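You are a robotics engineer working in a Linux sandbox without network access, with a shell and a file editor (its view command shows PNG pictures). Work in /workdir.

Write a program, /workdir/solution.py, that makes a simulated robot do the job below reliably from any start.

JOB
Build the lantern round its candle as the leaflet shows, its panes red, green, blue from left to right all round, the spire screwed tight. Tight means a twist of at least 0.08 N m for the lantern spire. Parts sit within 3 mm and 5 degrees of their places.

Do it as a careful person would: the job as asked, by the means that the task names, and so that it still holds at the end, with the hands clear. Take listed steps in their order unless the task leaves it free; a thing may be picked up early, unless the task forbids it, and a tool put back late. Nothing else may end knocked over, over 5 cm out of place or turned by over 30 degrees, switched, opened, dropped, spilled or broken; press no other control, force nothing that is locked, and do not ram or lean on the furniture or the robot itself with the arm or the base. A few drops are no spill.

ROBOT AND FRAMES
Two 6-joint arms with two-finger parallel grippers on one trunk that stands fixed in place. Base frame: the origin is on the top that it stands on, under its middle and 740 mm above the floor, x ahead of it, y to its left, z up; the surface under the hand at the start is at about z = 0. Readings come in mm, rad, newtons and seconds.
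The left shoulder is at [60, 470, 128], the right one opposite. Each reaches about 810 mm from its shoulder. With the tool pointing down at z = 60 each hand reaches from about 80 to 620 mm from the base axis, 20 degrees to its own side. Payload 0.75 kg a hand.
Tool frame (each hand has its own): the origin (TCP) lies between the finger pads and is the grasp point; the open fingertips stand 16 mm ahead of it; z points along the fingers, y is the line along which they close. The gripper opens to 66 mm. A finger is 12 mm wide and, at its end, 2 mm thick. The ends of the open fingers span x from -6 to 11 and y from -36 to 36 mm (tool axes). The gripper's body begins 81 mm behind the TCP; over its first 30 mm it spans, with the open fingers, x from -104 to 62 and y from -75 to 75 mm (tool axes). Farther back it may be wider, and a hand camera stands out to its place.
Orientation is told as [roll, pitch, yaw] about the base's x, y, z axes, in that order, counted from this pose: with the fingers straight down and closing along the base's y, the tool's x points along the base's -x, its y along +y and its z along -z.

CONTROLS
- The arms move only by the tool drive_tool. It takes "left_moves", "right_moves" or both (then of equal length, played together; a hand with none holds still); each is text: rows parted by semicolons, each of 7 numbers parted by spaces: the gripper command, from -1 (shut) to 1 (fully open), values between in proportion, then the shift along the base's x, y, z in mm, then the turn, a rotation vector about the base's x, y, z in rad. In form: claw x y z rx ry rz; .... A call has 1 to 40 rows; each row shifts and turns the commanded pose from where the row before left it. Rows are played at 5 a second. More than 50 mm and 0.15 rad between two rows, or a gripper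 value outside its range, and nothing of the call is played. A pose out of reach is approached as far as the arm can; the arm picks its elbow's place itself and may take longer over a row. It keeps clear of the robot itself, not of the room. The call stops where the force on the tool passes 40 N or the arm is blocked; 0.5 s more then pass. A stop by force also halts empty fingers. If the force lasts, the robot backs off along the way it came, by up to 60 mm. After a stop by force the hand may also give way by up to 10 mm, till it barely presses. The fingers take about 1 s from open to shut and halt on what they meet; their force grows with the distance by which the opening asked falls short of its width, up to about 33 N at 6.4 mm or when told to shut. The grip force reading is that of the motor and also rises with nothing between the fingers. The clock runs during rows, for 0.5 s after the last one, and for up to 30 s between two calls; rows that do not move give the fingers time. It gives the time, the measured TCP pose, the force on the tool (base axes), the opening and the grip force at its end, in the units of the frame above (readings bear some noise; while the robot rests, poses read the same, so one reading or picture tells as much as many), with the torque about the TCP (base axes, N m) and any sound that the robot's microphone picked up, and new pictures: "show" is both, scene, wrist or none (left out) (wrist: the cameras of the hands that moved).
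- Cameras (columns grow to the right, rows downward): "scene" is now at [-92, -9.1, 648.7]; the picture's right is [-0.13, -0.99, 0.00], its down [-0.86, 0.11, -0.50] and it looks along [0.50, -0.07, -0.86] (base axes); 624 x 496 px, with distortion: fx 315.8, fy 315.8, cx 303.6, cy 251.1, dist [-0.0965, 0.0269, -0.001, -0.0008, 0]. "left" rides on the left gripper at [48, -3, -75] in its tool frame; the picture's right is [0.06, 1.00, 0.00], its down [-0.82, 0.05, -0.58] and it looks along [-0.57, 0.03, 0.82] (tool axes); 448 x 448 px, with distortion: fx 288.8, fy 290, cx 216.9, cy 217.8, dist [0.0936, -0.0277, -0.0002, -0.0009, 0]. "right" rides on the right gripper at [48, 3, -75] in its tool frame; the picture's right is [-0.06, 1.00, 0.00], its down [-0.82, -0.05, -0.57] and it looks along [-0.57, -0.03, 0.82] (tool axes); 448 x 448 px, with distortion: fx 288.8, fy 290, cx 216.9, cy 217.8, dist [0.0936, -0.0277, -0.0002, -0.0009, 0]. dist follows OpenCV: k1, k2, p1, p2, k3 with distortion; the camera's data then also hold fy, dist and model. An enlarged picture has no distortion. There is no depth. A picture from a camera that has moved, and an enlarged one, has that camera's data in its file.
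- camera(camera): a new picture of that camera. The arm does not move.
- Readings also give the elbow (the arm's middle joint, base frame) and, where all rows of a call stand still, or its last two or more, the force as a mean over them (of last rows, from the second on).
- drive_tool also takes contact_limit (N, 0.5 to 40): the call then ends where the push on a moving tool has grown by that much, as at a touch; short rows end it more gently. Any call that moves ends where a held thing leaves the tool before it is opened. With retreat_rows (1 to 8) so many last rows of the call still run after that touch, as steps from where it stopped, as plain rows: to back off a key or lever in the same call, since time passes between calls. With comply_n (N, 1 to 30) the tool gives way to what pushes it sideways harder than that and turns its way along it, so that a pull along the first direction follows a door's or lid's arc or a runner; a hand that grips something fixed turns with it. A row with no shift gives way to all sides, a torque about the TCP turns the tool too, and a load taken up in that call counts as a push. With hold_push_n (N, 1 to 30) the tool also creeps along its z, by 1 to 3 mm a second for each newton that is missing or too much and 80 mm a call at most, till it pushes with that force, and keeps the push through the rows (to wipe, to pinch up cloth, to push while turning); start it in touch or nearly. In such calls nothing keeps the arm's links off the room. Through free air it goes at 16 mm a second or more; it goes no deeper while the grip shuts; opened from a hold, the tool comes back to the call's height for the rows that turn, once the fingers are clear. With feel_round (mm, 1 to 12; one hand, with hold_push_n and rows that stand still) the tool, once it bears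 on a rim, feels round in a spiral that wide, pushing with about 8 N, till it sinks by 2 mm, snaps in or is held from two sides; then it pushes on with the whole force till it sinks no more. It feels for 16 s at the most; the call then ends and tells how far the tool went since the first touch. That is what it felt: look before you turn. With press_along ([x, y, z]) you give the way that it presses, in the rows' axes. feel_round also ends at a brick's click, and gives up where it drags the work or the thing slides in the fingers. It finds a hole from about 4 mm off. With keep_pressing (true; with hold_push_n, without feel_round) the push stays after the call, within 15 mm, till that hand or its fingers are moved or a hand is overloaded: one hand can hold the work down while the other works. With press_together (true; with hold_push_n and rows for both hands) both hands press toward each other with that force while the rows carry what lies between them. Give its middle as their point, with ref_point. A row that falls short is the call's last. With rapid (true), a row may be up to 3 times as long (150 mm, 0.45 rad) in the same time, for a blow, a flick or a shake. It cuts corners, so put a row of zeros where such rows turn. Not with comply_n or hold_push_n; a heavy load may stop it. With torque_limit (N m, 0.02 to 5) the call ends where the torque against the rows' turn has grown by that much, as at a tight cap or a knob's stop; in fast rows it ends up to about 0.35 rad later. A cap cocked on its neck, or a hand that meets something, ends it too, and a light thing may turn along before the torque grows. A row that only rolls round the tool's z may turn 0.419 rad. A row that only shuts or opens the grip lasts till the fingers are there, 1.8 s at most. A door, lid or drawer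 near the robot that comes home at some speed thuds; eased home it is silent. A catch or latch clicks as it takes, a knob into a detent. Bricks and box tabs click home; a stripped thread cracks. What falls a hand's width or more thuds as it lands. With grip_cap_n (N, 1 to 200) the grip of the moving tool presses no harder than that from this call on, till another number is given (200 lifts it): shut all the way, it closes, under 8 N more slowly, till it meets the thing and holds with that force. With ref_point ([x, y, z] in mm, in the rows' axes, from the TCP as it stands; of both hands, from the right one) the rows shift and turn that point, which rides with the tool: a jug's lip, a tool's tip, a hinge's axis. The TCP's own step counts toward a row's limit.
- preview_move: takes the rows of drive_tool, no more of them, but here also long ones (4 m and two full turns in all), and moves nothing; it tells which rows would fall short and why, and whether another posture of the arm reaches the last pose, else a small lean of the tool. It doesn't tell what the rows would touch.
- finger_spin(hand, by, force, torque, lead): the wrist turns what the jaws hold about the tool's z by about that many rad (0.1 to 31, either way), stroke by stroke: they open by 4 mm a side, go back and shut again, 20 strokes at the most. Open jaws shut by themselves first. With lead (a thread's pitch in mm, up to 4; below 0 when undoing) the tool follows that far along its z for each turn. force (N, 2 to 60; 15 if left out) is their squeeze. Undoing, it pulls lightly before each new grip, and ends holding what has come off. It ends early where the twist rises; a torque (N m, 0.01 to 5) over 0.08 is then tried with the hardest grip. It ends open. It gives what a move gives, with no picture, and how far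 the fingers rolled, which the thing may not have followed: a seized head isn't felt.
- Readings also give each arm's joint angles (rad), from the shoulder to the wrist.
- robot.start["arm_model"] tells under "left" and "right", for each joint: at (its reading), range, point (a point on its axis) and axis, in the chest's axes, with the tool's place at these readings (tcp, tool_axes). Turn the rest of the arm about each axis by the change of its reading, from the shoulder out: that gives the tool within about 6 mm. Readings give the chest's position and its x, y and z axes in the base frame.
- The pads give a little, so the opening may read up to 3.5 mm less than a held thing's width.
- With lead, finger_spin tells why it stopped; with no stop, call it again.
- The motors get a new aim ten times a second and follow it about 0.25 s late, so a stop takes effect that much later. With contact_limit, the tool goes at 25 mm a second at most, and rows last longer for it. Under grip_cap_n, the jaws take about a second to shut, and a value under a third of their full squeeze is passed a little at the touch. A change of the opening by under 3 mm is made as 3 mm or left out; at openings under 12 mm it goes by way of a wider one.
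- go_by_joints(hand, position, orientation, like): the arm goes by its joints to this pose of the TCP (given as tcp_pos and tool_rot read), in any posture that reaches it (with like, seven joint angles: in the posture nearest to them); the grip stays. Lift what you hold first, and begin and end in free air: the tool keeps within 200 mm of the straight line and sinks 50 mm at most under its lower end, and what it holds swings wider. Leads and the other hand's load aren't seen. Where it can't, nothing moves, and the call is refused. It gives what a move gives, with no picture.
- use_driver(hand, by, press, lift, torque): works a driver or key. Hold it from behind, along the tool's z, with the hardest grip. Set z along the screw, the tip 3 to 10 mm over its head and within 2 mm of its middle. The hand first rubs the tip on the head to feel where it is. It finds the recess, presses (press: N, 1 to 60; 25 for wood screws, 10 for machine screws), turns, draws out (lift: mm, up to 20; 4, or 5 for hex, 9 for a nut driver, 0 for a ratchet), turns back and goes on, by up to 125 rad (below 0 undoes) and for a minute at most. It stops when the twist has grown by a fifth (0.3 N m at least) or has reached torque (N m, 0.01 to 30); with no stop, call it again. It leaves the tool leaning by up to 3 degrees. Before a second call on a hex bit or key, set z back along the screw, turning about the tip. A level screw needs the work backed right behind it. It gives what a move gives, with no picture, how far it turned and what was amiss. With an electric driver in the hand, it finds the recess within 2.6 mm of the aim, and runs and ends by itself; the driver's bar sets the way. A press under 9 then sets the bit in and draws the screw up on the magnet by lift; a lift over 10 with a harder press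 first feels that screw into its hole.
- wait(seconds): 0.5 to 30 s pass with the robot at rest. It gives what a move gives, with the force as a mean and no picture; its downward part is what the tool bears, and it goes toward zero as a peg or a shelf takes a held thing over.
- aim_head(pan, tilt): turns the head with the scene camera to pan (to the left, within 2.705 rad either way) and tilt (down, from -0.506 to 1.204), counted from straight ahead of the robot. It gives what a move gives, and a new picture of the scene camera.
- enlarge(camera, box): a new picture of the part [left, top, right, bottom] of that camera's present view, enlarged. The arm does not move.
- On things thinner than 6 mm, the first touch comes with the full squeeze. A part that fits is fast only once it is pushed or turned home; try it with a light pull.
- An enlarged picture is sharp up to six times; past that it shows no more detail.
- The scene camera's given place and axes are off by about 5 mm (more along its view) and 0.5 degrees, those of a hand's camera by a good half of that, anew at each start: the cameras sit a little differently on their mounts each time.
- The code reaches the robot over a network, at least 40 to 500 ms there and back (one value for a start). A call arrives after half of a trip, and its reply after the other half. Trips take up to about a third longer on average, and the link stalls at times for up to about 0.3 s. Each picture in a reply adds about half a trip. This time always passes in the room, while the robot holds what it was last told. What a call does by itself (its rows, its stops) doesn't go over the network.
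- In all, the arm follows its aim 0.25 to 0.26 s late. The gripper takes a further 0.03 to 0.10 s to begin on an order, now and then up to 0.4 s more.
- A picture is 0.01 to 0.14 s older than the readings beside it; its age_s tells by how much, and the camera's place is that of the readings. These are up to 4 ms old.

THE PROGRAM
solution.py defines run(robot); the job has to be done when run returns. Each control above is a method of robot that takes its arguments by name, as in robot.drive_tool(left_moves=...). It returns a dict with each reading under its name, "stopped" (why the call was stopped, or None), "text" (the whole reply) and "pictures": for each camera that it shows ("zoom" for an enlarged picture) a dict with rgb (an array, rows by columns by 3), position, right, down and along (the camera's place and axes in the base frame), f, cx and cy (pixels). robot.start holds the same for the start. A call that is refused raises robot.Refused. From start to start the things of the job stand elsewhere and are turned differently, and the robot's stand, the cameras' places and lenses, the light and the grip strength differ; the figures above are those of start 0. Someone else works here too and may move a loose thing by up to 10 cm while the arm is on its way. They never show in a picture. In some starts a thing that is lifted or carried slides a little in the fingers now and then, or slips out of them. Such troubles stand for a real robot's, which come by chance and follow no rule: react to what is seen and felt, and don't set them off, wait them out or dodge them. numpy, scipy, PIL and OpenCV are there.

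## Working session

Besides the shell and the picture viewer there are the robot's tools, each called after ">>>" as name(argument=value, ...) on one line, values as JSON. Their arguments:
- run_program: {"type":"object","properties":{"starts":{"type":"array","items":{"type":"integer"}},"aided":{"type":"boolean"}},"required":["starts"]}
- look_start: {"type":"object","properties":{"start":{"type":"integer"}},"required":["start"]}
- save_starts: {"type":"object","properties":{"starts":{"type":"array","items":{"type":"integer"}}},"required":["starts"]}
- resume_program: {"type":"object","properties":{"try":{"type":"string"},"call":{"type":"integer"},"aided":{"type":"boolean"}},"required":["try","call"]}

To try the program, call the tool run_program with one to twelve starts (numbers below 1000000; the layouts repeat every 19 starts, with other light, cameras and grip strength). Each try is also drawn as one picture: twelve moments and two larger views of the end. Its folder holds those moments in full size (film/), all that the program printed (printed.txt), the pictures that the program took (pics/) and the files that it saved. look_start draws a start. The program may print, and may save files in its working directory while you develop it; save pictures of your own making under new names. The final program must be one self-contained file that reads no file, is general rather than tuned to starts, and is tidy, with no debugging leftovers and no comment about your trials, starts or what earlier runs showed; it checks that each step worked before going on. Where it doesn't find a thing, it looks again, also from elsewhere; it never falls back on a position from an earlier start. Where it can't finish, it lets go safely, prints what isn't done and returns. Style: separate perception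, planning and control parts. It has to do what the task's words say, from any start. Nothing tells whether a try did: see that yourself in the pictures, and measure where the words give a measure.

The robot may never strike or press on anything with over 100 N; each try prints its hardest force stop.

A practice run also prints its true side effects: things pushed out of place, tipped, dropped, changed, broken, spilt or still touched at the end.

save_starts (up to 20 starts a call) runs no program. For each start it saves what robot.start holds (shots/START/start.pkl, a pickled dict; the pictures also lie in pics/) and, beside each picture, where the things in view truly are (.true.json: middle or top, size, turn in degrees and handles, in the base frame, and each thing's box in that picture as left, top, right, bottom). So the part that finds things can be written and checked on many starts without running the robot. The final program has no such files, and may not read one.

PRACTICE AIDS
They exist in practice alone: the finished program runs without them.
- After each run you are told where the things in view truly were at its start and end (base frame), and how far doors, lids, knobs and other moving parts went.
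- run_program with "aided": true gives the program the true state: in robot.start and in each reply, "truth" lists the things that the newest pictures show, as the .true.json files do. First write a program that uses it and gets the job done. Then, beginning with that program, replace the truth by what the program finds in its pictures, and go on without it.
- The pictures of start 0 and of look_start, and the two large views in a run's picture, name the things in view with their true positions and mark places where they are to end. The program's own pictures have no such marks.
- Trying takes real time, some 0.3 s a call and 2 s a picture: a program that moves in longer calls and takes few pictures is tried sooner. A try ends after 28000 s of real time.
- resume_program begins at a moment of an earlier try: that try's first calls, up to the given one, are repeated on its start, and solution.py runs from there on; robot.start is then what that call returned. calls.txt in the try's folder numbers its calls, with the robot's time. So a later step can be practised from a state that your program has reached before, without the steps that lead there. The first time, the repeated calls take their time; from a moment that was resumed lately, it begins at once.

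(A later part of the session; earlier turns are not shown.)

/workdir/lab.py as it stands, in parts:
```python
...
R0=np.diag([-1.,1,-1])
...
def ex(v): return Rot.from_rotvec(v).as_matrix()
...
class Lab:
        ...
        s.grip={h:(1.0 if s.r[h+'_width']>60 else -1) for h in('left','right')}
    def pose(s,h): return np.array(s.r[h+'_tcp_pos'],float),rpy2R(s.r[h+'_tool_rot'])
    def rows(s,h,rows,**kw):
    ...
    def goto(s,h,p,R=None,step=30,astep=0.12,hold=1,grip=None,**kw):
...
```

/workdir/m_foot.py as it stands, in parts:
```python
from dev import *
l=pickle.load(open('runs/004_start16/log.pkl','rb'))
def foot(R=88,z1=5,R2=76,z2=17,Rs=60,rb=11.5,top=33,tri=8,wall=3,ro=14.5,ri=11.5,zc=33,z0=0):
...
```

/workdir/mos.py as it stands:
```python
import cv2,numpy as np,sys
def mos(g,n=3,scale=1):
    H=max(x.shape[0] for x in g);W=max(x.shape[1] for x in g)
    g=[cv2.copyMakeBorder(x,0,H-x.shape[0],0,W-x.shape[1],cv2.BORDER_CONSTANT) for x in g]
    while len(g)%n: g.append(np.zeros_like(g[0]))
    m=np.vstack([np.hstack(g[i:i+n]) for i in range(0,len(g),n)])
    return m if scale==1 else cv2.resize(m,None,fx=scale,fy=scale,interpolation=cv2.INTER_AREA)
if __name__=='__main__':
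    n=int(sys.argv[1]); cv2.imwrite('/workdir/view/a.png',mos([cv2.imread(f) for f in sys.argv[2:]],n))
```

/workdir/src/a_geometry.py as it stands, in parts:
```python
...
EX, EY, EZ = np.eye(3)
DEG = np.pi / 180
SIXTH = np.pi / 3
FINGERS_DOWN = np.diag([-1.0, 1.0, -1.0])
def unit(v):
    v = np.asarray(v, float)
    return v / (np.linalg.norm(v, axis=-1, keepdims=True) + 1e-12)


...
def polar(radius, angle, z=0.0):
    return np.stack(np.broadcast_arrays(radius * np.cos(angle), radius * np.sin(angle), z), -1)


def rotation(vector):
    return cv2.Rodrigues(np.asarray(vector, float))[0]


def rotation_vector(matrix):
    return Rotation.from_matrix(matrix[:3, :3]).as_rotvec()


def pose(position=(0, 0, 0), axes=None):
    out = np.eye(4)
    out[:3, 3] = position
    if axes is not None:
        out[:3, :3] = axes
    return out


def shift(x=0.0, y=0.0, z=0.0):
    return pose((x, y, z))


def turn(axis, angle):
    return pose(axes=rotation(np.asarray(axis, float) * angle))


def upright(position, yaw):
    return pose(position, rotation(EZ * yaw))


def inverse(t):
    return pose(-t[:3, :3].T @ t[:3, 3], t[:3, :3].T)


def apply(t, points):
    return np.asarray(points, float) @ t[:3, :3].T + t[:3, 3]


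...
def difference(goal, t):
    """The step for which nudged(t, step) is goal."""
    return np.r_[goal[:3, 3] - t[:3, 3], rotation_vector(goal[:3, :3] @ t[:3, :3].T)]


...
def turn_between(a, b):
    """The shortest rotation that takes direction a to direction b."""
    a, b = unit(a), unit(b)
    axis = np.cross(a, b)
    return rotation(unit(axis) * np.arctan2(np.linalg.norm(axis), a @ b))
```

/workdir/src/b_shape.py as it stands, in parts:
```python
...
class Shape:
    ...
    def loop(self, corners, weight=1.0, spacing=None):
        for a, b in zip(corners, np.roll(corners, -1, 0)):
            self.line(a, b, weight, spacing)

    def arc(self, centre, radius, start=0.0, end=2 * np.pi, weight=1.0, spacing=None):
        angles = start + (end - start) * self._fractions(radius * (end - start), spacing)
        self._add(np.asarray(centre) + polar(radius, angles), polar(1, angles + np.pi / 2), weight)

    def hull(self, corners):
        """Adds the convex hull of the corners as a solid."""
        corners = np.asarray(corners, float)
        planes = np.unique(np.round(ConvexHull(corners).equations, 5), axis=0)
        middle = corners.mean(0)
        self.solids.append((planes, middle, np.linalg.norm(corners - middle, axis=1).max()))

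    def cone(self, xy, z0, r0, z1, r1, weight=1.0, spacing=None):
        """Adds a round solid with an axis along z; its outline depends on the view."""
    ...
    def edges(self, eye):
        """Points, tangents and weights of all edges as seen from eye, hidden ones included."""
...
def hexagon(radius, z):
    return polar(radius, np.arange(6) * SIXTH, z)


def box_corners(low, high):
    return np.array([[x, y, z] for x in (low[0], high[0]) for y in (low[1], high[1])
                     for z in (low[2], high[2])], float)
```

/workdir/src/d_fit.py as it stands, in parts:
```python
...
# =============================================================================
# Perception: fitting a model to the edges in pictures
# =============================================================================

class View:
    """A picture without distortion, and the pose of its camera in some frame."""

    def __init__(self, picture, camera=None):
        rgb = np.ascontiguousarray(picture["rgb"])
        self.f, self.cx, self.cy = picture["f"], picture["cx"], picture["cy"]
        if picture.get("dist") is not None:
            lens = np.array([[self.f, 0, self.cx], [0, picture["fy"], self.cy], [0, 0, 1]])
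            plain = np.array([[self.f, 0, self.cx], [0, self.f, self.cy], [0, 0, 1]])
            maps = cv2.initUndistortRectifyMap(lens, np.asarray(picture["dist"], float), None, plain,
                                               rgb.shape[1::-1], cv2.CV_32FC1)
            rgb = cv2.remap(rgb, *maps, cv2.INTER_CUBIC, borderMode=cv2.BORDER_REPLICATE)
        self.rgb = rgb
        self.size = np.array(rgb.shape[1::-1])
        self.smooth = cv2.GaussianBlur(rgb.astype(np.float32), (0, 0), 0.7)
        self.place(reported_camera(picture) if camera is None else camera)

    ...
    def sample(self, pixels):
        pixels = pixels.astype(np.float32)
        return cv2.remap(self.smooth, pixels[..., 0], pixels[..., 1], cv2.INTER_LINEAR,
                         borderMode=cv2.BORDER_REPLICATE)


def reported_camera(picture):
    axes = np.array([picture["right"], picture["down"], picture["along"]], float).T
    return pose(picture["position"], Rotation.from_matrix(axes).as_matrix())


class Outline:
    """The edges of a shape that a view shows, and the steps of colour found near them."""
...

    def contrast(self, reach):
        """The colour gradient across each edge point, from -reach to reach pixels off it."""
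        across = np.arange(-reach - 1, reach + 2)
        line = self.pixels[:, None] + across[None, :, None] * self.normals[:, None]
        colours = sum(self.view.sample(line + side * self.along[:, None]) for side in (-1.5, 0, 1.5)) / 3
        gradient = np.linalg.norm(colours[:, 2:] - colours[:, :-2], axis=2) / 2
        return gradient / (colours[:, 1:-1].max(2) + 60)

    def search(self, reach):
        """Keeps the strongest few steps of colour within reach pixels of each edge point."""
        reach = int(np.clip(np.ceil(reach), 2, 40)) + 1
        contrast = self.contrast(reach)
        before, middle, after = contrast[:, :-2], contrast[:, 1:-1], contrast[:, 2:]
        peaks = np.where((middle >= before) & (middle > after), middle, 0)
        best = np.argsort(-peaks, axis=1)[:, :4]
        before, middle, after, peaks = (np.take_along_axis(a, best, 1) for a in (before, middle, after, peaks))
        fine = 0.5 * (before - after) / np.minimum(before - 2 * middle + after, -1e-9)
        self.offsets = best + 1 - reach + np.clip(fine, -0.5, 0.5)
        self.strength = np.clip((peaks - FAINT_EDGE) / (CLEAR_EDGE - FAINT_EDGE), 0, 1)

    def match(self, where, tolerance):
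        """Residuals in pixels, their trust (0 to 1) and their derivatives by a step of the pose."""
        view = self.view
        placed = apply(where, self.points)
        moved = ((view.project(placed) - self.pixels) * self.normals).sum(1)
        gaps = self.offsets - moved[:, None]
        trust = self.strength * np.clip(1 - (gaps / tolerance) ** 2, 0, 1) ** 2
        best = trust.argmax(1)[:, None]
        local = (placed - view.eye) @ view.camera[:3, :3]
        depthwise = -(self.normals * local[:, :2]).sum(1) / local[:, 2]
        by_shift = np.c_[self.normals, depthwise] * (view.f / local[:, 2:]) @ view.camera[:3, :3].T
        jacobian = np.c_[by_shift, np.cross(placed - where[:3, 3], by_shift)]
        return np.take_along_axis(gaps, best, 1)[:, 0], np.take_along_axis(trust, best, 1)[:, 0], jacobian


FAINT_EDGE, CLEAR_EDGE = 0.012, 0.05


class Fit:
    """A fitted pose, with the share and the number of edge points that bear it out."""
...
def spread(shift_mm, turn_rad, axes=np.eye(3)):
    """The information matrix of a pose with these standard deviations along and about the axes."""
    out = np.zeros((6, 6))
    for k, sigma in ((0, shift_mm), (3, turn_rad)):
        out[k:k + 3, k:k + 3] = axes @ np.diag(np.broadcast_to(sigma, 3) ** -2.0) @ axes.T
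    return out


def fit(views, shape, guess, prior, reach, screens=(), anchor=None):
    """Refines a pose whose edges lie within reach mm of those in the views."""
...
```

View /workdir/view/a.png

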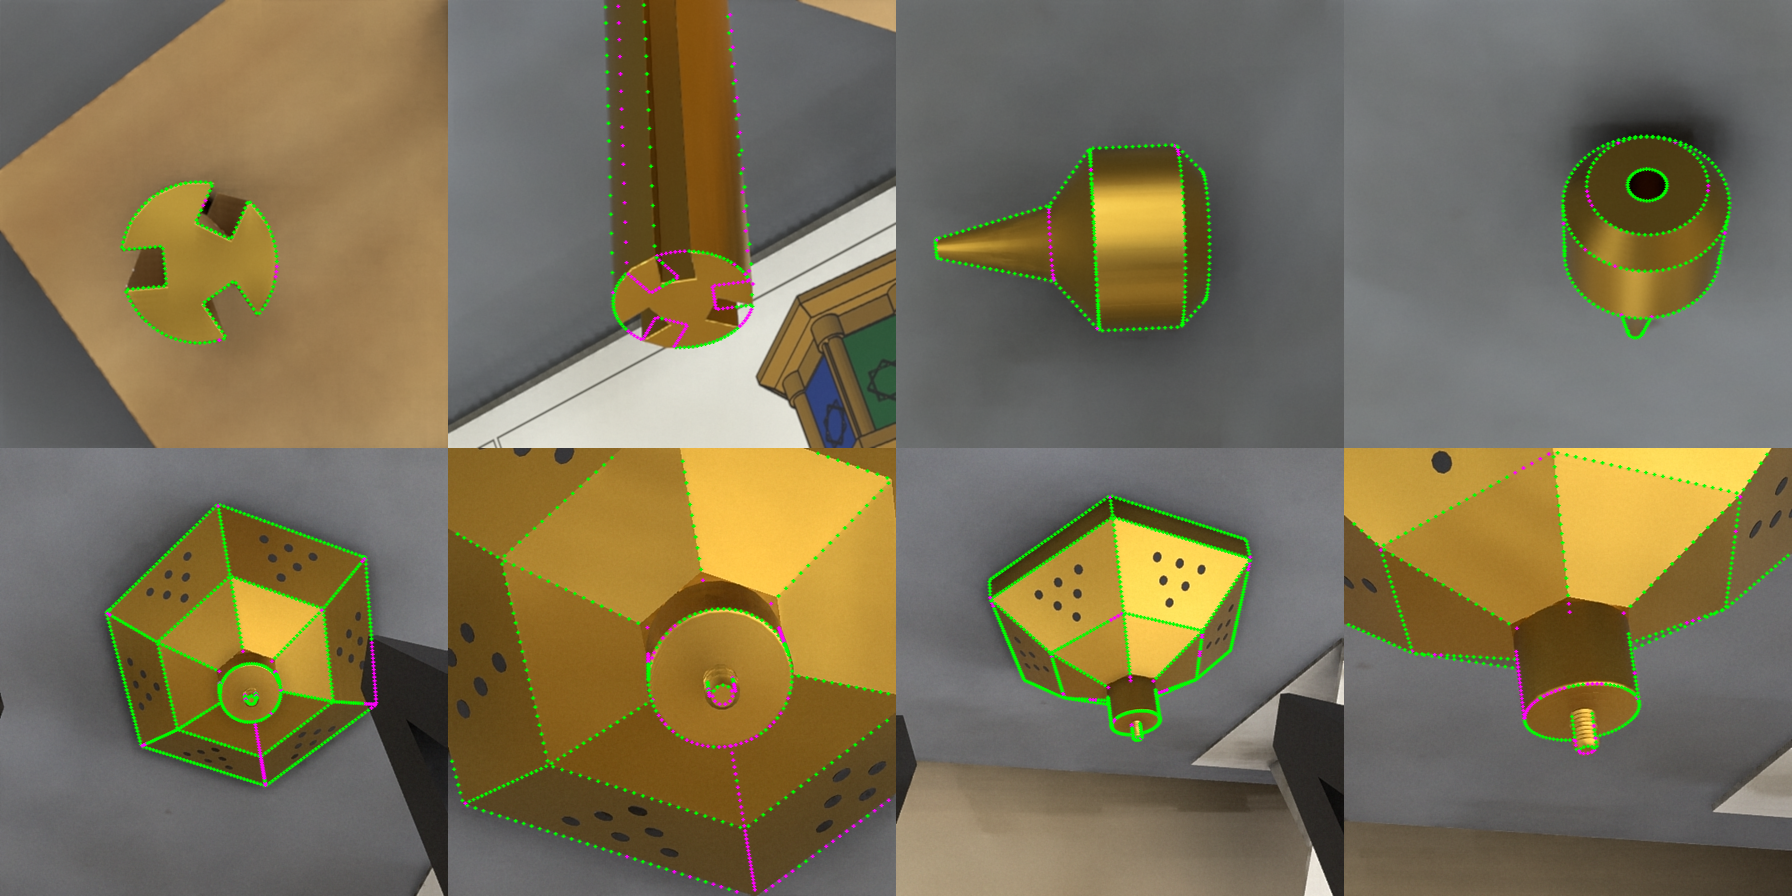

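```bash
cd /workdir; for g in 1.0 1.5 2.2; do sed "s/^init=/import d_fit\n_old=View.__init__\ndef _new(s,*a,**k):\n    _old(s,*a,**k); s.smooth=cv2.GaussianBlur(255*(s.rgb.astype(np.float32)\/255)**$g,(0,0),0.7)\nView.__init__=_new\ninit=/" m_foot.py > t_.py; python3 t_.py | head -1; done; rm t_.py
cat > src/g_kin.py <<'EOF'
from a_geometry import *
# =============================================================================
# Control: the arms' kinematics
# =============================================================================

JOINTS = [0, 1, 3, 4, 5, 6]


def tool_pose(position, angles):
    return pose(position, Rotation.from_euler("xyz", angles).as_matrix() @ FINGERS_DOWN)


class Chain:
    """The six joints of one arm, in the base frame."""

    def __init__(self, start, side):
        model = start["arm_model"][side]
        chest = pose(start["chest position"], np.array(start["chest axes"], float).T)
        self.at = np.array(model["at"])[JOINTS]
        self.limits = np.array(model["range"])[JOINTS]
        self.points = apply(chest, np.array(model["point"])[JOINTS])
        self.axes = unit(np.array(model["axis"])[JOINTS]) @ chest[:3, :3].T
        self.tool = chest @ pose(model["tcp"], Rotation.from_matrix(np.array(model["tool_axes"]).T).as_matrix())

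    def frames(self, q):
        """The tool's pose, and a point on the axis and the axis of each joint."""
        moved = np.eye(4)
        points, axes = [], []
        for point, axis, angle in zip(self.points, self.axes, q - self.at):
            points.append(apply(moved, point))
            axes.append(moved[:3, :3] @ axis)
            about = rotation(axis * angle)
            moved = moved @ pose(point - about @ point, about)
        return moved @ self.tool, np.array(points), np.array(axes)

    def forward(self, q):
        return self.frames(q)[0]

    def jacobian(self, q):
        tool, points, axes = self.frames(q)
        return np.vstack([np.cross(axes, tool[:3, 3] - points).T, axes.T])

    def solve(self, goal, seed):
        """The joint angles near seed that reach goal, or None."""
        q = np.array(seed, float)
        for _ in range(40):
            error = difference(goal, self.forward(q))
            if np.linalg.norm(error * LEVER) < 0.005:
                return q
            jacobian = self.jacobian(q) * LEVER[:, None]
            step = np.linalg.solve(jacobian.T @ jacobian + np.eye(6), jacobian.T @ (error * LEVER))
            q += step * min(1.0, 0.4 / np.abs(step).max())
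        return None


LEVER = np.array([1, 1, 1, 200, 200, 200.0])
EOF
cat > t1.py <<'EOF'
from dev import *
from g_kin import *
l=pickle.load(open('runs/004_start16/log.pkl','rb'))
st=pickle.load(open('shots/16/start.pkl','rb'))
seen=set()
for side in('left','right'):
    ch=Chain(st,side)
    for x in l:
        s=x['state']; q=np.array(s[side+'_joint angles'])[JOINTS]
        if tuple(q) in seen: continue
        seen.add(tuple(q))
        T=tool_pose(s[side+'_tcp_pos'],s[side+'_tool_rot'])
        print(side,q,difference(T,ch.forward(q))*[1,1,1,57,57,57], (ch.solve(T,q)-q)*1000)
for i in range(0,19,3):
    st=pickle.load(open(f'shots/{i}/start.pkl','rb'))
    for side in('left','right'):
        ch=Chain(st,side); T,p,a=ch.frames(np.zeros(6))
        P=st['pictures'][side]; C=inverse(tool_pose(st[side+'_tcp_pos'],st[side+'_tool_rot']))@reported_camera(P)
        print(i,side,T[:3,3],p[[1,2,4]].ravel(),'cam',C[:3,3],np.degrees(rotation_vector(C)),P['f'])
    print(st['pictures']['scene']['position'],st['pictures']['scene']['f'],st['head pan, tilt'])
EOF
python3 t1.py
```

```text
rms px 0.38 support 0.92 {'z1': '7.06+-0.02', 'R2': '78.06+-0.01', 'z2': '16.40+-0.02', 'Rs': '59.97+-0.01', 'rb': '10.83+-0.01', 'tri': '7.18+-0.01', 'wall': '2.78+-0.01', 'ro': '14.46+-0.01', 'ri': '11.31+-0.01', 'zc': '33.23+-0.02', 'z0': '0.40+-0.07'}
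rms px 0.37 support 0.92 {'z1': '7.05+-0.02', 'R2': '78.05+-0.01', 'z2': '16.37+-0.02', 'Rs': '59.95+-0.01', 'rb': '10.82+-0.01', 'tri': '7.18+-0.01', 'wall': '2.78+-0.01', 'ro': '14.45+-0.01', 'ri': '11.31+-0.01', 'zc': '33.15+-0.02', 'z0': '0.31+-0.07'}
rms px 0.36 support 0.92 {'z1': '7.03+-0.02', 'R2': '78.03+-0.01', 'z2': '16.28+-0.02', 'Rs': '59.96+-0.01', 'rb': '10.78+-0.01', 'tri': '7.21+-0.01', 'wall': '2.86+-0.01', 'ro': '14.46+-0.01', 'ri': '11.31+-0.01', 'zc': '33.09+-0.02', 'z0': '0.16+-0.07'}
left [0.46 0.12 1.35 0.   1.72 0.46] [ 0.03 -0.03 -0.21 -0.01 -0.03 -0.03] [ 0.06 -0.35  1.14 -0.04 -1.4  -0.44]
left [0.83 0.57 1.   0.21 1.77 0.86] [-0.33 -0.08  0.26 -0.07  0.06  0.01] [-0.05 -0.98  1.    1.68 -0.27  0.09]
left [ 0.94 -0.18  2.16  0.06  0.68 -0.11] [ 0.    0.28 -0.24  0.1   0.01  0.02] [ 0.08  0.26  0.06 -1.67  1.17  1.29]
left [ 0.92  0.31  1.38  0.02  1.46 -0.88] [ 0.    0.1   0.01  0.03 -0.    0.01] [ 0.05  0.01 -0.05 -0.43  0.46  0.33]
left [0.35 0.25 1.4  0.1  1.77 0.35] [-0.34 -0.19  0.19  0.05 -0.02 -0.06] [ 1.21 -0.84  0.54 -0.83  0.33  0.32]
left [ 0.31 -0.44  2.19  0.18  0.92 -0.37] [-0.05 -0.41  0.16 -0.04 -0.08 -0.03] [ 1.47 -0.59  0.38 -0.13 -1.38  0.83]
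left [ 1.18 -0.07  2.14  0.1   1.33  0.3 ] [-0.15 -0.14  0.28 -0.08  0.05 -0.01] [-0.17 -0.8  -0.22  1.19  0.2  -0.86]
left [ 0.47 -0.29  2.45  0.59  1.29 -2.19] [-0.08  0.06  0.21  0.   -0.08 -0.01] [ 0.4  -1.79  0.26 -0.54 -0.07  0.7 ]
left [ 0.46 -0.32  1.78 -0.    1.66  0.46] [-0.14  0.09 -0.17  0.05  0.08 -0.09] [ 0.06  0.48  0.13 -0.17  1.02 -1.48]
left [ 0.46 -0.32  1.78 -0.    1.66  0.46] [ 0.37 -0.31  0.03  0.03 -0.09 -0.09] [ 1.25  0.8  -0.8  -1.08 -1.14 -0.38]
left [ 0.46 -0.31  1.78 -0.    1.66  0.46] [ 0.14  0.09  0.36  0.03 -0.09 -0.03] [ 0.25 -0.34 -0.9  -1.08  0.09 -0.38]
left [ 0.46 -0.31  1.78 -0.    1.66  0.46] [-0.06  0.14 -0.14  0.08  0.02 -0.03] [ 0.42  0.13  0.36 -1.08  0.37 -0.21]
right [ 0.54 -0.06  1.53  0.    1.68  0.54] [ 0.09 -0.44  0.05  0.1   0.01  0.02] [-2.18 -0.99  0.96  1.55 -0.71 -2.31]
right [ 0.54 -0.06  1.53  0.    1.68  0.54] [-0.13 -0.2  -0.43 -0.01  0.08  0.01] [-0.66 -0.01  1.46  0.58 -0.19 -0.79]
right [ 0.54 -0.06  1.54  0.    1.68  0.53] [-0.12 -0.36  0.23  0.02  0.03 -0.1 ] [-1.07 -0.72  0.07  0.57  0.91  0.81]
right [ 0.54 -0.06  1.54  0.    1.69  0.53] [-0.05 -0.22 -0.05  0.02  0.03 -0.1 ] [-0.83 -0.37  0.61  0.58  0.03  1.05]
right [ 0.53 -0.06  1.54  0.    1.69  0.53] [-0.47 -0.01 -0.03 -0.04  0.01  0.01] [ 0.96 -1.    1.23 -0.45  0.31  0.74]
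right [ 0.53 -0.07  1.54  0.    1.69  0.53] [-0.34  0.03 -0.4   0.02  0.11  0.01] [-0.16 -0.04  1.4   1.26  0.17 -0.18]
right [ 0.53 -0.07  1.54  0.    1.69  0.53] [-0.13  0.07  0.36  0.05 -0.05  0.01] [ 0.23 -0.94 -0.15  0.24 -0.11  0.11]
right [0.55 0.8  0.38 0.05 2.13 0.23] [-0.31 -0.71  0.3  -0.    0.05  0.02] [-0.97 -5.9  10.35  0.11 -3.62 -1.4 ]
right [ 0.61 -0.34  2.24 -0.08  0.57  0.3 ] [-0.32  0.03 -0.15 -0.04 -0.05 -0.02] [ 1.73 -0.8   1.36 -3.96 -0.7   4.39]
right [ 0.89 -0.48  1.98 -0.01  1.54  0.53] [-0.12 -0.22  0.07  0.07 -0.08 -0.03] [ 0.13 -2.04  1.33 -0.37 -1.12  0.65]
right [ 0.73 -0.36  1.99  0.11  1.52 -1.2 ] [-0.11 -0.05  0.31  0.03 -0.11  0.03] [ 0.83 -1.58  0.21 -0.84 -0.4   0.39]
0 left [119.5  469.99 927.93] [ 60.1  470.   128.   119.56 470.01 428.06 119.57 469.96 728.11] cam [ 47.97  -1.77 -75.  ] [-28.16 -26.49  83.56] 288.8
0 right [ 119.5  -469.99  927.81] [  60.1  -470.    128.    119.65 -470.    428.05  119.6  -470.04  728.  ] cam [ 47.26   3.25 -75.84] [-26.93 -28.49  90.24] 288.8
[-92.   -9.1 648.7] 315.8 [-0.133, 1.045]
3 left [119.22 469.95 927.86] [ 59.71 470.02 128.1  119.26 470.03 428.14 119.31 470.01 728.15] cam [ 47.98  -3.93 -74.9 ] [-27.97 -26.43  83.7 ] 288.8
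3 right [ 119.49 -470.    927.86] [  60.09 -469.98  128.1   119.62 -469.94  428.19  119.67 -469.89  728.15] cam [ 47.83   2.64 -75.8 ] [-26.86 -28.56  90.18] 288.8
[-100.7    4.2  640.6] 361.0 [0.072, 1.171]
6 left [119.13 470.16 927.8 ] [ 59.71 470.12 128.   119.29 470.16 428.06 119.27 470.13 727.99] cam [ 48.13  -2.15 -74.89] [-28.18 -26.45  83.71] 288.8
6 right [ 119.64 -469.83  927.74] [  60.09 -469.88  128.    119.63 -469.92  428.03  119.68 -469.86  728.03] cam [ 47.53   2.91 -75.9 ] [-26.86 -28.57  90.29] 288.8
[-88.5  -9.6 652.4] 322.0 [-0.133, 0.991]
9 left [119.5  470.04 927.89] [ 60.   470.   128.1  119.52 469.99 428.11 119.53 469.98 728.18] cam [ 48.68  -2.73 -74.88] [-28.1  -26.52  83.73] 288.8
9 right [ 119.37 -470.01  927.85] [  60.   -470.    128.1   119.49 -470.01  428.14  119.5  -470.02  728.14] cam [ 47.68   2.72 -75.69] [-26.86 -28.62  90.22] 288.8
[-100.     8.9  641.6] 320.9 [0.147, 1.154]
12 left [119.64 469.99 927.64] [ 60.1  470.   127.9  119.67 469.98 427.96 119.69 470.03 727.93] cam [ 47.67  -1.42 -74.78] [-28.07 -26.42  83.62] 288.8
12 right [ 119.51 -469.97  927.74] [  60.1  -470.    127.9   119.65 -470.02  427.94  119.63 -469.97  727.94] cam [ 47.38   2.89 -76.08] [-26.9  -28.49  90.16] 288.8
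[-95.2   7.  645.4] 274.3 [0.108, 1.093]
15 left [119.38 470.07 927.73] [ 59.91 470.02 128.   119.46 470.02 428.   119.41 470.   728.02] cam [ 48.62  -2.23 -74.78] [-28.16 -26.46  83.56] 288.8
15 right [ 119.67 -470.03  927.86] [  60.29 -469.98  128.    119.81 -469.95  428.02  119.79 -469.94  728.05] cam [ 47.67   2.88 -75.8 ] [-26.96 -28.54  90.11] 288.8
[-86.5 -10.2 654.8] 297.7 [-0.138, 0.958]
18 left [119.65 470.02 927.66] [ 60.   470.   128.   119.64 469.98 428.03 119.71 469.99 727.95] cam [ 48.72  -1.98 -74.58] [-28.11 -26.3   83.68] 288.8
18 right [ 119.49 -469.95  927.71] [  60.   -470.    128.    119.59 -470.01  428.02  119.54 -470.04  727.99] cam [ 47.63   2.89 -75.51] [-26.93 -28.4   90.22] 288.8
[-86.6  14.2 655.5] 270.5 [0.19, 0.949]
```

```bash
cd /workdir; df -h . | tail -1; python3 - <<'EOF'
s=open('src/d_fit.py').read()
s=s.replace("self.smooth = cv2.GaussianBlur(rgb.astype(np.float32), (0, 0), 0.7)","self.light = cv2.GaussianBlur(LINEAR_LIGHT[rgb], (0, 0), 0.7)")
s=s.replace("cv2.remap(self.smooth,","cv2.remap(self.light,")
s=s.replace('''class View:''','''LINEAR_LIGHT = ((np.arange(256) / 255) ** 2.2).astype(np.float32)
FAINT_EDGE, CLEAR_EDGE = 0.02, 0.08


class View:''')
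s=s.replace("FAINT_EDGE, CLEAR_EDGE = 0.012, 0.05\n\n\n","")
a=s.index("    def contrast(self");b=s.index("    def match(self")
s=s[:a]+'''    def search(self, reach):
        """Keeps the clearest few steps of colour within reach pixels of each edge point."""
        reach = int(np.clip(np.ceil(reach), 2, 40))
        across = np.arange(-reach - 2, reach + 3)
        line = self.pixels[:, None] + across[None, :, None] * self.normals[:, None]
        colours = sum(self.view.sample(line + side * self.along[:, None]) for side in (-1.5, 0, 1.5)) / 3
        slope = np.linalg.norm(colours[:, 2:] - colours[:, :-2], axis=2) / 2
        before, middle, after = slope[:, :-2], slope[:, 1:-1], slope[:, 2:]
        contrast = middle / (colours[:, 2:-2].max(2) + 0.03)
        peaks = np.where((middle >= before) & (middle > after), contrast, 0)
        best = np.argsort(-peaks, axis=1)[:, :4]
        before, middle, after, peaks = (np.take_along_axis(a, best, 1) for a in (before, middle, after, peaks))
        fine = 0.5 * (before - after) / np.minimum(before - 2 * middle + after, -1e-9)
        self.offsets = best - reach + np.clip(fine, -0.5, 0.5)
        self.strength = np.clip((peaks - FAINT_EDGE) / (CLEAR_EDGE - FAINT_EDGE), 0, 1)

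'''+s[b:]
s+='''

def edge_maps(view, shrink):
    """For each of twelve directions, how clearly each pixel lies on an edge with that normal."""
    small = cv2.resize(view.rgb, None, fx=1 / shrink, fy=1 / shrink, interpolation=cv2.INTER_AREA)
    small = cv2.GaussianBlur(small.astype(np.float32), (0, 0), 0.6)
    gx, gy = (cv2.Sobel(small, cv2.CV_32F, *order) / 8 for order in ((1, 0), (0, 1)))
    xx, yy, xy = (gx * gx).sum(2), (gy * gy).sum(2), (gx * gy).sum(2)
    normal = 0.5 * np.arctan2(2 * xy, xx - yy)
    clear = np.clip(np.sqrt(xx + yy) / (small.max(2) + 60) / 0.05 - 0.2, 0, 1)
    maps = [clear * np.cos(normal - k * np.pi / 12) ** 8 for k in range(12)]
    return np.array([cv2.GaussianBlur(m - 0.3 * clear, (0, 0), 0.7) for m in maps])


def best_guesses(view, shape, guesses, reach, screens=(), grain=1.0, count=1):
    """Slides each guess across the view by up to reach mm; gives those that meet the most edges."""
    distance = np.linalg.norm(apply(guesses[0], shape.points.mean(0)) - view.eye)
    shrink = max(1.0, grain * view.f / distance)
    steps = int(np.ceil(reach * view.f / distance / shrink))
    maps = np.pad(edge_maps(view, shrink), ((0, 0), (steps + 2,) * 2, (steps + 2,) * 2))
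    side = 2 * steps + 1
    ranked = []
    for guess in guesses:
        outline = Outline(view, shape, guess, screens)
        if len(outline.points) < 10:
            continue
        cells = np.round((outline.pixels + 0.5) / shrink - 0.5).astype(int) + 2
        bins = np.round(np.arctan2(outline.normals[:, 1], outline.normals[:, 0]) * 12 / np.pi).astype(int) % 12
        score = np.zeros((side, side), np.float32)
        for (column, row), k, weight in zip(cells, bins, outline.weights):
            score += weight * maps[k, row:row + side, column:column + side]
        row, column = np.unravel_index(score.argmax(), score.shape)
        middle = outline.pixels.mean(0)
        rays = view.rays([middle, middle + shrink * np.array([column - steps, row - steps])])
        swing = turn_between(*rays)
        ranked.append((score.max() / (outline.weights.sum() + 10), pose(view.eye - swing @ view.eye, swing) @ guess))
    ranked.sort(key=lambda entry: -entry[0])
    return [where for _, where in ranked[:count]]
'''
open('src/d_fit.py','w').write(s)
EOF
python3 m_foot.py | head -1;  python3 m_rest.py | grep rms
cat > rec.py <<'EOF'
"""development only: records calls"""
import pickle,time
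class Rec:
    def __init__(s,robot):
        s._r=robot; s.start=robot.start; s.Refused=robot.Refused; s.calls=[('start',{},s._slim(robot.start))]; s.n=0; s.notes=[]
    def _slim(s,r):
        o={k:v for k,v in r.items() if k not in('pictures',)}
        o['pics']=list(r.get('pictures',{})); return o
    def __getattr__(s,name):
        f=getattr(s._r,name)
        def g(**kw):
            r=f(**kw); s.calls.append((name,kw,s._slim(r))); return r
        return g
    def note(s,**kw): s.notes.append(dict(call=len(s.calls)-1,**kw))
    def save(s): pickle.dump((s.calls,s.notes),open('rec.pkl','wb'))
EOF
cat >> dev.py <<'EOF'
def load(run):
    """calls with their pictures attached (lazily)"""
    import os
    d=sorted(glob.glob(f'/workdir/runs/{run:03d}_*'))[0]
    calls,notes=pickle.load(open(d+'/rec.pkl','rb'))
    files=sorted(glob.glob(d+'/pics/*.png'),key=lambda f:int(os.path.basename(f).split('_')[0]))
    files=[f for f in files if not os.path.basename(f).startswith('000_')]
    it=iter(files)
    for name,kw,r in calls[1:]:
        r['files']=[next(it,None) for _ in r['pics']]
    return calls,notes
def picture(f):
    p=json.load(open(f[:-4]+'.json')); p['rgb']=cv2.imread(f)[...,::-1].copy(); return p
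EOF
cat > solution.py <<'EOF'
import sys,time; sys.path[:0]=['/workdir','/workdir/src']
from lab import *
from rec import Rec
import g_kin as K
def run(robot):
    robot=Rec(robot)
    L=Lab(robot); rng=np.random.default_rng(1)
    F=np.array([t['centre'] for t in robot.start['truth'] if 'foot' in t['name']][0],float)
    L.goto('right',[300,-400,280]); L.goto('left',[300,400,280])
    for side,sg in(('left',1),('right',-1)):
        ch=K.Chain(robot.start,side)
        q=ch.at.copy()
        az=np.arctan2(F[1]-470*sg,F[0]-60)
        n=0
        while n<30:
            yaw=az+rng.uniform(-2.0,2.0); tilt=rng.uniform(-1,1,2)*(0.35 if n%2 else 0.05)
            R=ex([*tilt,0])@ex([0,0,yaw])@R0
            a=0.61-rng.uniform(0.15,0.45);d=R@np.array([-np.sin(a),rng.uniform(-.3,.3),np.cos(a)])
            p=F-d*rng.uniform(190,330)-R@np.array([48,0,-75.])
            qq=ch.solve(K.pose(p,R),q)
            if qq is None or (qq<ch.limits[:,0]+.1).any() or (qq>ch.limits[:,1]-.1).any() or qq[2]<0.6 or p[2]<160 or abs(qq[5]-q[5])>2.5: continue
            q=qq;n+=1
            L.goto(side,p,R); robot.note(side=side,cmd=K.pose(*L.cmd[side]),q=q.copy(),kind='look')
            robot.camera(camera=side)
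        R=ex([0,0,az])@R0;p=F+[0,0,150]
        L.goto(side,p,R); q=ch.solve(K.pose(p,R),q)
        for j in range(6):
            for dq in [1]*8+[-1]*16+[1]*8:
                q[j]+=dq*0.006
                T=ch.forward(q); L.goto(side,T[:3,3],T[:3,:3],hold=0); robot.note(side=side,q=q.copy(),kind='sweep',j=j)
                if side=='left' and len(robot.notes)%2: robot.camera(camera=side)
        L.goto(side,[300,400*sg,280],R0)
    robot.save()
EOF
```

```text
/dev/vda        252G  1.5G   80G   2% /
rms px 0.29 support 0.92 {'z1': '7.07+-0.02', 'R2': '77.99+-0.01', 'z2': '16.08+-0.02', 'Rs': '59.95+-0.01', 'rb': '10.45+-0.01', 'tri': '7.41+-0.01', 'wall': '2.68+-0.01', 'ro': '14.44+-0.01', 'ri': '11.39+-0.01', 'zc': '33.05+-0.02', 'z0': '0.01+-0.07'}
rms px 0.44 support 0.72 {'w': '2.04+-0.01', 'd': '3.53+-0.02'}
rms px 0.26 support 0.91 {'r0': '10.01+-0.02', 'z1': '4.10+-0.02', 'z2': '17.34+-0.04', 'r3': '5.84+-0.04', 'z3': '24.36+-0.07', 'r4': '1.55+-0.03', 'h': '3.34+-0.02', 'z4': '42.49+-0.08'}
rms px 0.35 support 0.86 {'z1': '12.15+-0.07', 'R2': '43.98+-0.02', 'z2': '37.35+-0.06', 'R3': '10.71+-0.18', 'z3': '53.43+-0.11', 'rk': '12.53+-0.01', 'zk': '71.23+-0.07', 'rs': '2.02+-0.03', 'zs': '80.45+-0.10'}
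```

>>> run_program(starts=[1], aided=true)

```text
start 1: the program ran to its end; ended at 678 s after 606 calls; force stops 0; side effects: none; picture: runs/005_start1/film.png
truly, at the start (base frame, mm): lantern foot middle [226.0, -33.0, 17.0], turned -172.0 degrees; candle stub middle [368.0, 191.0, 30.0], turned -87.0 degrees; lantern post middle [225.0, 326.0, 66.0], turned -5.0 degrees; lantern post middle [219.0, 266.0, 66.0], turned -5.0 degrees; lantern post middle [214.0, 207.0, 66.0], turned -5.0 degrees; lantern post middle [284.0, 321.0, 66.0], turned -5.0 degrees; lantern post middle [279.0, 261.0, 66.0], turned -5.0 degrees; lantern post middle [274.0, 201.0, 66.0], turned -5.0 degrees; red pane middle [179.0, -326.0, 57.0], turned -77.0 degrees; green pane middle [266.0, -390.0, 57.0], turned -77.0 degrees; blue pane middle [162.0, -246.0, 57.0], turned -77.0 degrees; red pane middle [230.0, -230.0, 57.0], turned -77.0 degrees; green pane middle [197.0, -406.0, 57.0], turned -77.0 degrees; blue pane middle [248.0, -310.0, 57.0], turned -77.0 degrees; lantern roof middle [469.0, -254.0, 40.0], turned -32.0 degrees; lantern spire middle [90.0, 40.0, 14.0], turned 2.0 degrees
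truly, at the end (base frame, mm): lantern foot middle [226.0, -33.0, 17.0], turned -172.0 degrees; candle stub middle [368.0, 191.0, 30.0], turned -87.0 degrees; lantern post middle [225.0, 326.0, 66.0], turned -5.0 degrees; lantern post middle [219.0, 266.0, 66.0], turned -5.0 degrees; lantern post middle [214.0, 207.0, 66.0], turned -5.0 degrees; lantern post middle [284.0, 321.0, 66.0], turned -5.0 degrees; lantern post middle [279.0, 261.0, 66.0], turned -5.0 degrees; lantern post middle [274.0, 201.0, 66.0], turned -5.0 degrees; red pane middle [179.0, -326.0, 57.0], turned -77.0 degrees; green pane middle [266.0, -390.0, 57.0], turned -77.0 degrees; blue pane middle [162.0, -246.0, 57.0], turned -77.0 degrees; red pane middle [230.0, -230.0, 57.0], turned -77.0 degrees; green pane middle [197.0, -406.0, 57.0], turned -77.0 degrees; blue pane middle [248.0, -310.0, 57.0], turned -77.0 degrees; lantern roof middle [469.0, -254.0, 40.0], turned -32.0 degrees; lantern spire middle [90.0, 40.0, 14.0], turned 2.0 degrees
```

```bash
cd /workdir; cat > src/c_parts.py <<'EOF'
from b_shape import *
# =============================================================================
# Perception: the parts of the lantern
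# =============================================================================

RING_RADIUS = 60.0
FOOT_TOP = 33.0


def foot_shape():
    """Origin under the middle; a socket lies on the x axis."""
    shape = Shape(2.5)
    tiers = [hexagon(88, 0), hexagon(88, 7), hexagon(78, 16)]
    for tier in tiers:
        shape.loop(tier)
    shape.hull(np.vstack(tiers))
    for k in range(6):
        angle = k * SIXTH
        socket = polar(RING_RADIUS, angle, FOOT_TOP)
        shape.loop(socket + polar(7.45, angle + np.pi + np.arange(3) * 2 * SIXTH), spacing=1.2)
        shape.arc(socket, 10.8, angle - 1.7, angle + 1.7, weight=0.3)
        shape.cone(socket, 16, 11, FOOT_TOP, 11, weight=0.5)
        wall = turn(EZ, angle + SIXTH / 2) @ shift(RING_RADIUS * np.cos(SIXTH / 2))
        for x in (-2.8, 2.8):
            shape.line(*apply(wall, [[x, -18, FOOT_TOP], [x, 18, FOOT_TOP]]), weight=0.5)
        shape.hull(apply(wall, box_corners((-2.8, -25, 16), (2.8, 25, FOOT_TOP))))
    shape.arc((0, 0, FOOT_TOP), 14.45)
    shape.arc((0, 0, FOOT_TOP), 11.4)
    shape.cone((0, 0), 16, 14.45, FOOT_TOP, 14.45)
    return shape
EOF
cat > t2.py <<'EOF'
from dev import *
from g_kin import *
from c_parts import *
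import time
calls,notes=load(5)
st=calls[0][2]
ch={s:Chain(st,s) for s in('left','right')}
FOOT=foot_shape(); F=upright([226,-33,0],np.radians(-172+90))
out=[]
for n in notes:
    s=n['side'];r=calls[n['call']][2]
    T=tool_pose(r[s+'_tcp_pos'],r[s+'_tool_rot']); qj=np.array(r[s+'_joint angles'])[JOINTS]
    n['qr']=ch[s].solve(T,qj); n['qj']=qj; n['T']=T; n['force']=r[s+'_force']
    nx=calls[n['call']+1]
    if nx[0]=='camera':
        v=View(picture(nx[2]['files'][0])); t0=time.time()
        G=best_guesses(v,FOOT,[F@turn(EZ,a*DEG) for a in(-6,-3,0,3,6)],40,grain=1.5)[0]
        f=fit([v],FOOT,G,spread(100,1),4)
        f=fit([v],FOOT,f.pose,spread(100,1),1.5)
        n['cam']=F@inverse(f.pose)@v.camera; n['sup']=f.support; n['rep']=v.camera
        if n['kind']=='look': print(s,n['qr'],'%.2f'%f.support,difference(n['cam'],v.camera)*[1,1,1,57,57,57],(n['qr']-n['q'])*1000) if len(out)%3==0 else 0
    out.append(n)
print(time.time()-t0)
pickle.dump((st,out),open('id5.pkl','wb'))
np.set_printoptions(precision=0)
for s in ch:
    for j in range(6):
        g=[n for n in out if n['side']==s and n.get('j')==j]
        print(s,j,np.array([(n['qr']-n['q'])[j]*1000 for n in g]).round().astype(int))
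EOF
python3 t2.py
```

```text
left [1.27 0.56 0.65 0.04 1.9  0.1 ] 0.96 [ 2.46 -1.32  0.82  0.74  0.33  2.47] [-8.13 -2.84 -7.18 17.49 11.5   3.16]
left [ 1.3   0.73  0.59 -0.1   1.92 -1.55] 0.95 [ 0.98 -0.6   0.38  0.5  -0.26  2.55] [ -5.16  34.98 -75.35  14.05  72.52  -3.13]
left [1.28 0.43 0.96 0.   1.79 0.52] 0.92 [ 2.26 -0.94  1.22  0.68  0.12  2.46] [ -8.51  11.2   25.56   6.32 -17.14 -10.47]
left [ 1.06  0.26  1.41  0.15  1.39 -1.71] 0.89 [ 0.32  0.63 -0.32  0.69  0.49  2.31] [ -8.92  45.7  -38.48  13.3   58.44  -6.01]
left [1.17 0.37 1.11 0.04 1.63 0.9 ] 0.90 [ 2.18 -0.57  0.6   0.64  0.39  2.42] [ -1.59 -30.28  38.52  -6.35 -21.88  -6.32]
left [ 1.19  0.9   0.26  0.17  2.05 -0.39] 0.93 [ 0.81 -0.14  0.62  1.02  0.04  2.42] [  125.13   274.8   -423.61  -185.79   394.57 -1589.9 ]
left [ 1.22  0.37  1.45 -0.1   1.04 -2.65] 0.85 [ 0.64  0.24 -0.49  0.28  0.33  2.44] [   89.62  -283.6    674.19  -106.48  -654.31 -1573.93]
left [ 1.19  0.4   1.45 -0.    1.13 -2.63] 0.84 [ 0.63  0.33 -0.44  0.46  0.3   2.41] [   31.84  -109.45   464.14   -46.62  -483.02 -1081.56]
left [ 1.26  0.34  1.41 -0.12  1.36 -1.7 ] 0.85 [ 0.58 -0.52  0.33  0.56 -0.03  2.47] [   82.09   -35.54   379.34  -150.36  -351.59 -1014.79]
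left [ 1.3   0.41  1.41 -0.16  1.19 -2.5 ] 0.88 [ 1.17  0.25 -0.58  0.25  0.06  2.45] [   36.23   -93.32   491.21   -68.09  -489.91 -1022.51]
right [ 1.28 -0.01  1.6  -0.03  1.56  0.88] 0.76 [11.93 -9.46  2.67 -2.64  1.56  5.39] [ -6.42 -15.26   9.89   0.34   5.17  -4.46]
right [1.13 0.12 1.39 0.22 1.7  1.38] 0.77 [  8.43 -12.41   0.58  -0.79   1.15   6.01] [  3.62  26.33  -7.54 -15.42   7.27   4.28]
right [ 1.34  0.25  1.34 -0.01  1.53  1.08] 0.92 [11.93 -9.97  2.35 -2.84  1.25  5.48] [  1.77  22.57   1.52 -13.35   3.15   1.91]
right [ 1.12  0.21  1.54 -0.03  1.26  0.03] 0.54 [ -4.58 -12.02  -5.62  -1.05  -3.48   4.83] [-10.97  20.65   6.97  15.8   -3.18 -19.5 ]
right [ 0.98  0.19  1.39 -0.01  1.57 -0.4 ] 0.75 [12.25 -4.54  1.8  -1.71  2.62  5.52] [-7.04 31.51 -8.47 13.7  11.48 -6.79]
right [ 0.99  0.43  1.    0.15  1.93 -0.68] 0.89 [12.51 -1.89  2.94 -0.85  2.94  5.83] [ -7.74 -10.94  16.16  14.45   1.09   3.35]
right [ 0.98  0.08  1.5   0.02  1.54 -0.14] 0.76 [12.41 -5.86  2.6  -1.69  2.32  5.62] [ -8.82  20.16   3.74  15.54  -2.89 -10.72]
right [ 1.43  0.16  1.56 -0.08  1.38  0.35] 0.82 [13.48 -7.17  3.07 -3.35  1.    5.21] [-10.35  18.77   5.68   8.92  -1.59  -7.92]
right [ 1.06  0.59  0.89  0.01  1.68 -1.17] 0.57 [ 16.97  -4.02 -11.11  -0.56   4.86   6.39] [ -8.58   4.23 -15.88  10.43  24.45 -14.77]
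right [ 0.99  0.2   1.35  0.19  1.45 -1.65] 0.89 [ 6.94 -0.7   1.14 -1.92  1.22  6.04] [-12.59  42.64 -26.65   8.64  44.8   -8.31]
0.3207376003265381
left 0 [70 69 68 69 69 68 70 67 73 73 75 75 76 76 72 75 75 76 75 75 76 74 73 73 68 69 70 69 69 69 69 71]
left 1 [18 15 17 20 14 25 22 30 39 44 50 55 61 60 59 60 55 51 53 51 46 48 42 44 36 29 23 17  9  7 11  8]
left 2 [260 250 244 245 242 239 239 234 229 236 242 246 253 256 263 263 268 271 278 276 279 282 286 285 281 280 282 276 273 266 260 256]
left 3 [-153 -152 -158 -154 -154 -153 -153 -159 -153 -147 -145 -148 -144 -146 -148 -149 -143 -145 -147 -147 -149 -145 -146 -148 -152 -150 -156 -153 -153 -151 -155 -155]
left 4 [-212 -216 -222 -215 -221 -221 -219 -219 -211 -204 -205 -204 -212 -205 -206 -199 -206 -200 -204 -205 -205 -212 -212 -210 -216 -214 -220 -216 -219 -211 -215 -216]
left 5 [-1035 -1038 -1038 -1039 -1039 -1037 -1040 -1040 -1033 -1031 -1026 -1026 -1028 -1027 -1027 -1025 -1027 -1027 -1027 -1027 -1026 -1027 -1026 -1027 -1033 -1033 -1039 -1039 -1040 -1037 -1036 -1037]
right 0 [-15 -13 -16 -14 -11 -15 -12 -16  -8  -5 -10 -11  -8  -6  -6  -8  -6  -8  -5  -5 -10  -6  -7  -5 -11 -11 -15 -13 -12 -15 -13 -14]
right 1 [ -8 -13  -9 -13 -13 -16 -14 -11  -6   0   6  12  18  24  28  31  34  29  23  28  31  29  34  29  23  16  10   5  -2  -7 -13 -17]
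right 2 [ 7 10  5 15  7  4  5  6 13 14 19 17 18 11 13 15 15 15 14 16 10 16 12 13  7  3  1  0  9  6  0 -1]
right 3 [10 12  6 11  5  9 12  6 12 16 22 16 20 16 22 16 20 16 22 17 21 17 14 19 13 10  6  7  6 12 11  9]
right 4 [-1  2 -4  0 -7 -3  1 -2  3  7 11  5 11  3  8 11  4  7  0  6 10  4  9  2 -4  0 -7 -4 -1 -7  3 -3]
right 5 [-10 -15 -19 -17 -16 -12 -15 -15  -8  -6  -3  -9  -3 -14  -8  -6  -4  -1  -4  -3   3  -9  -8  -7 -13 -12 -11 -17 -20 -14 -15 -15]
```

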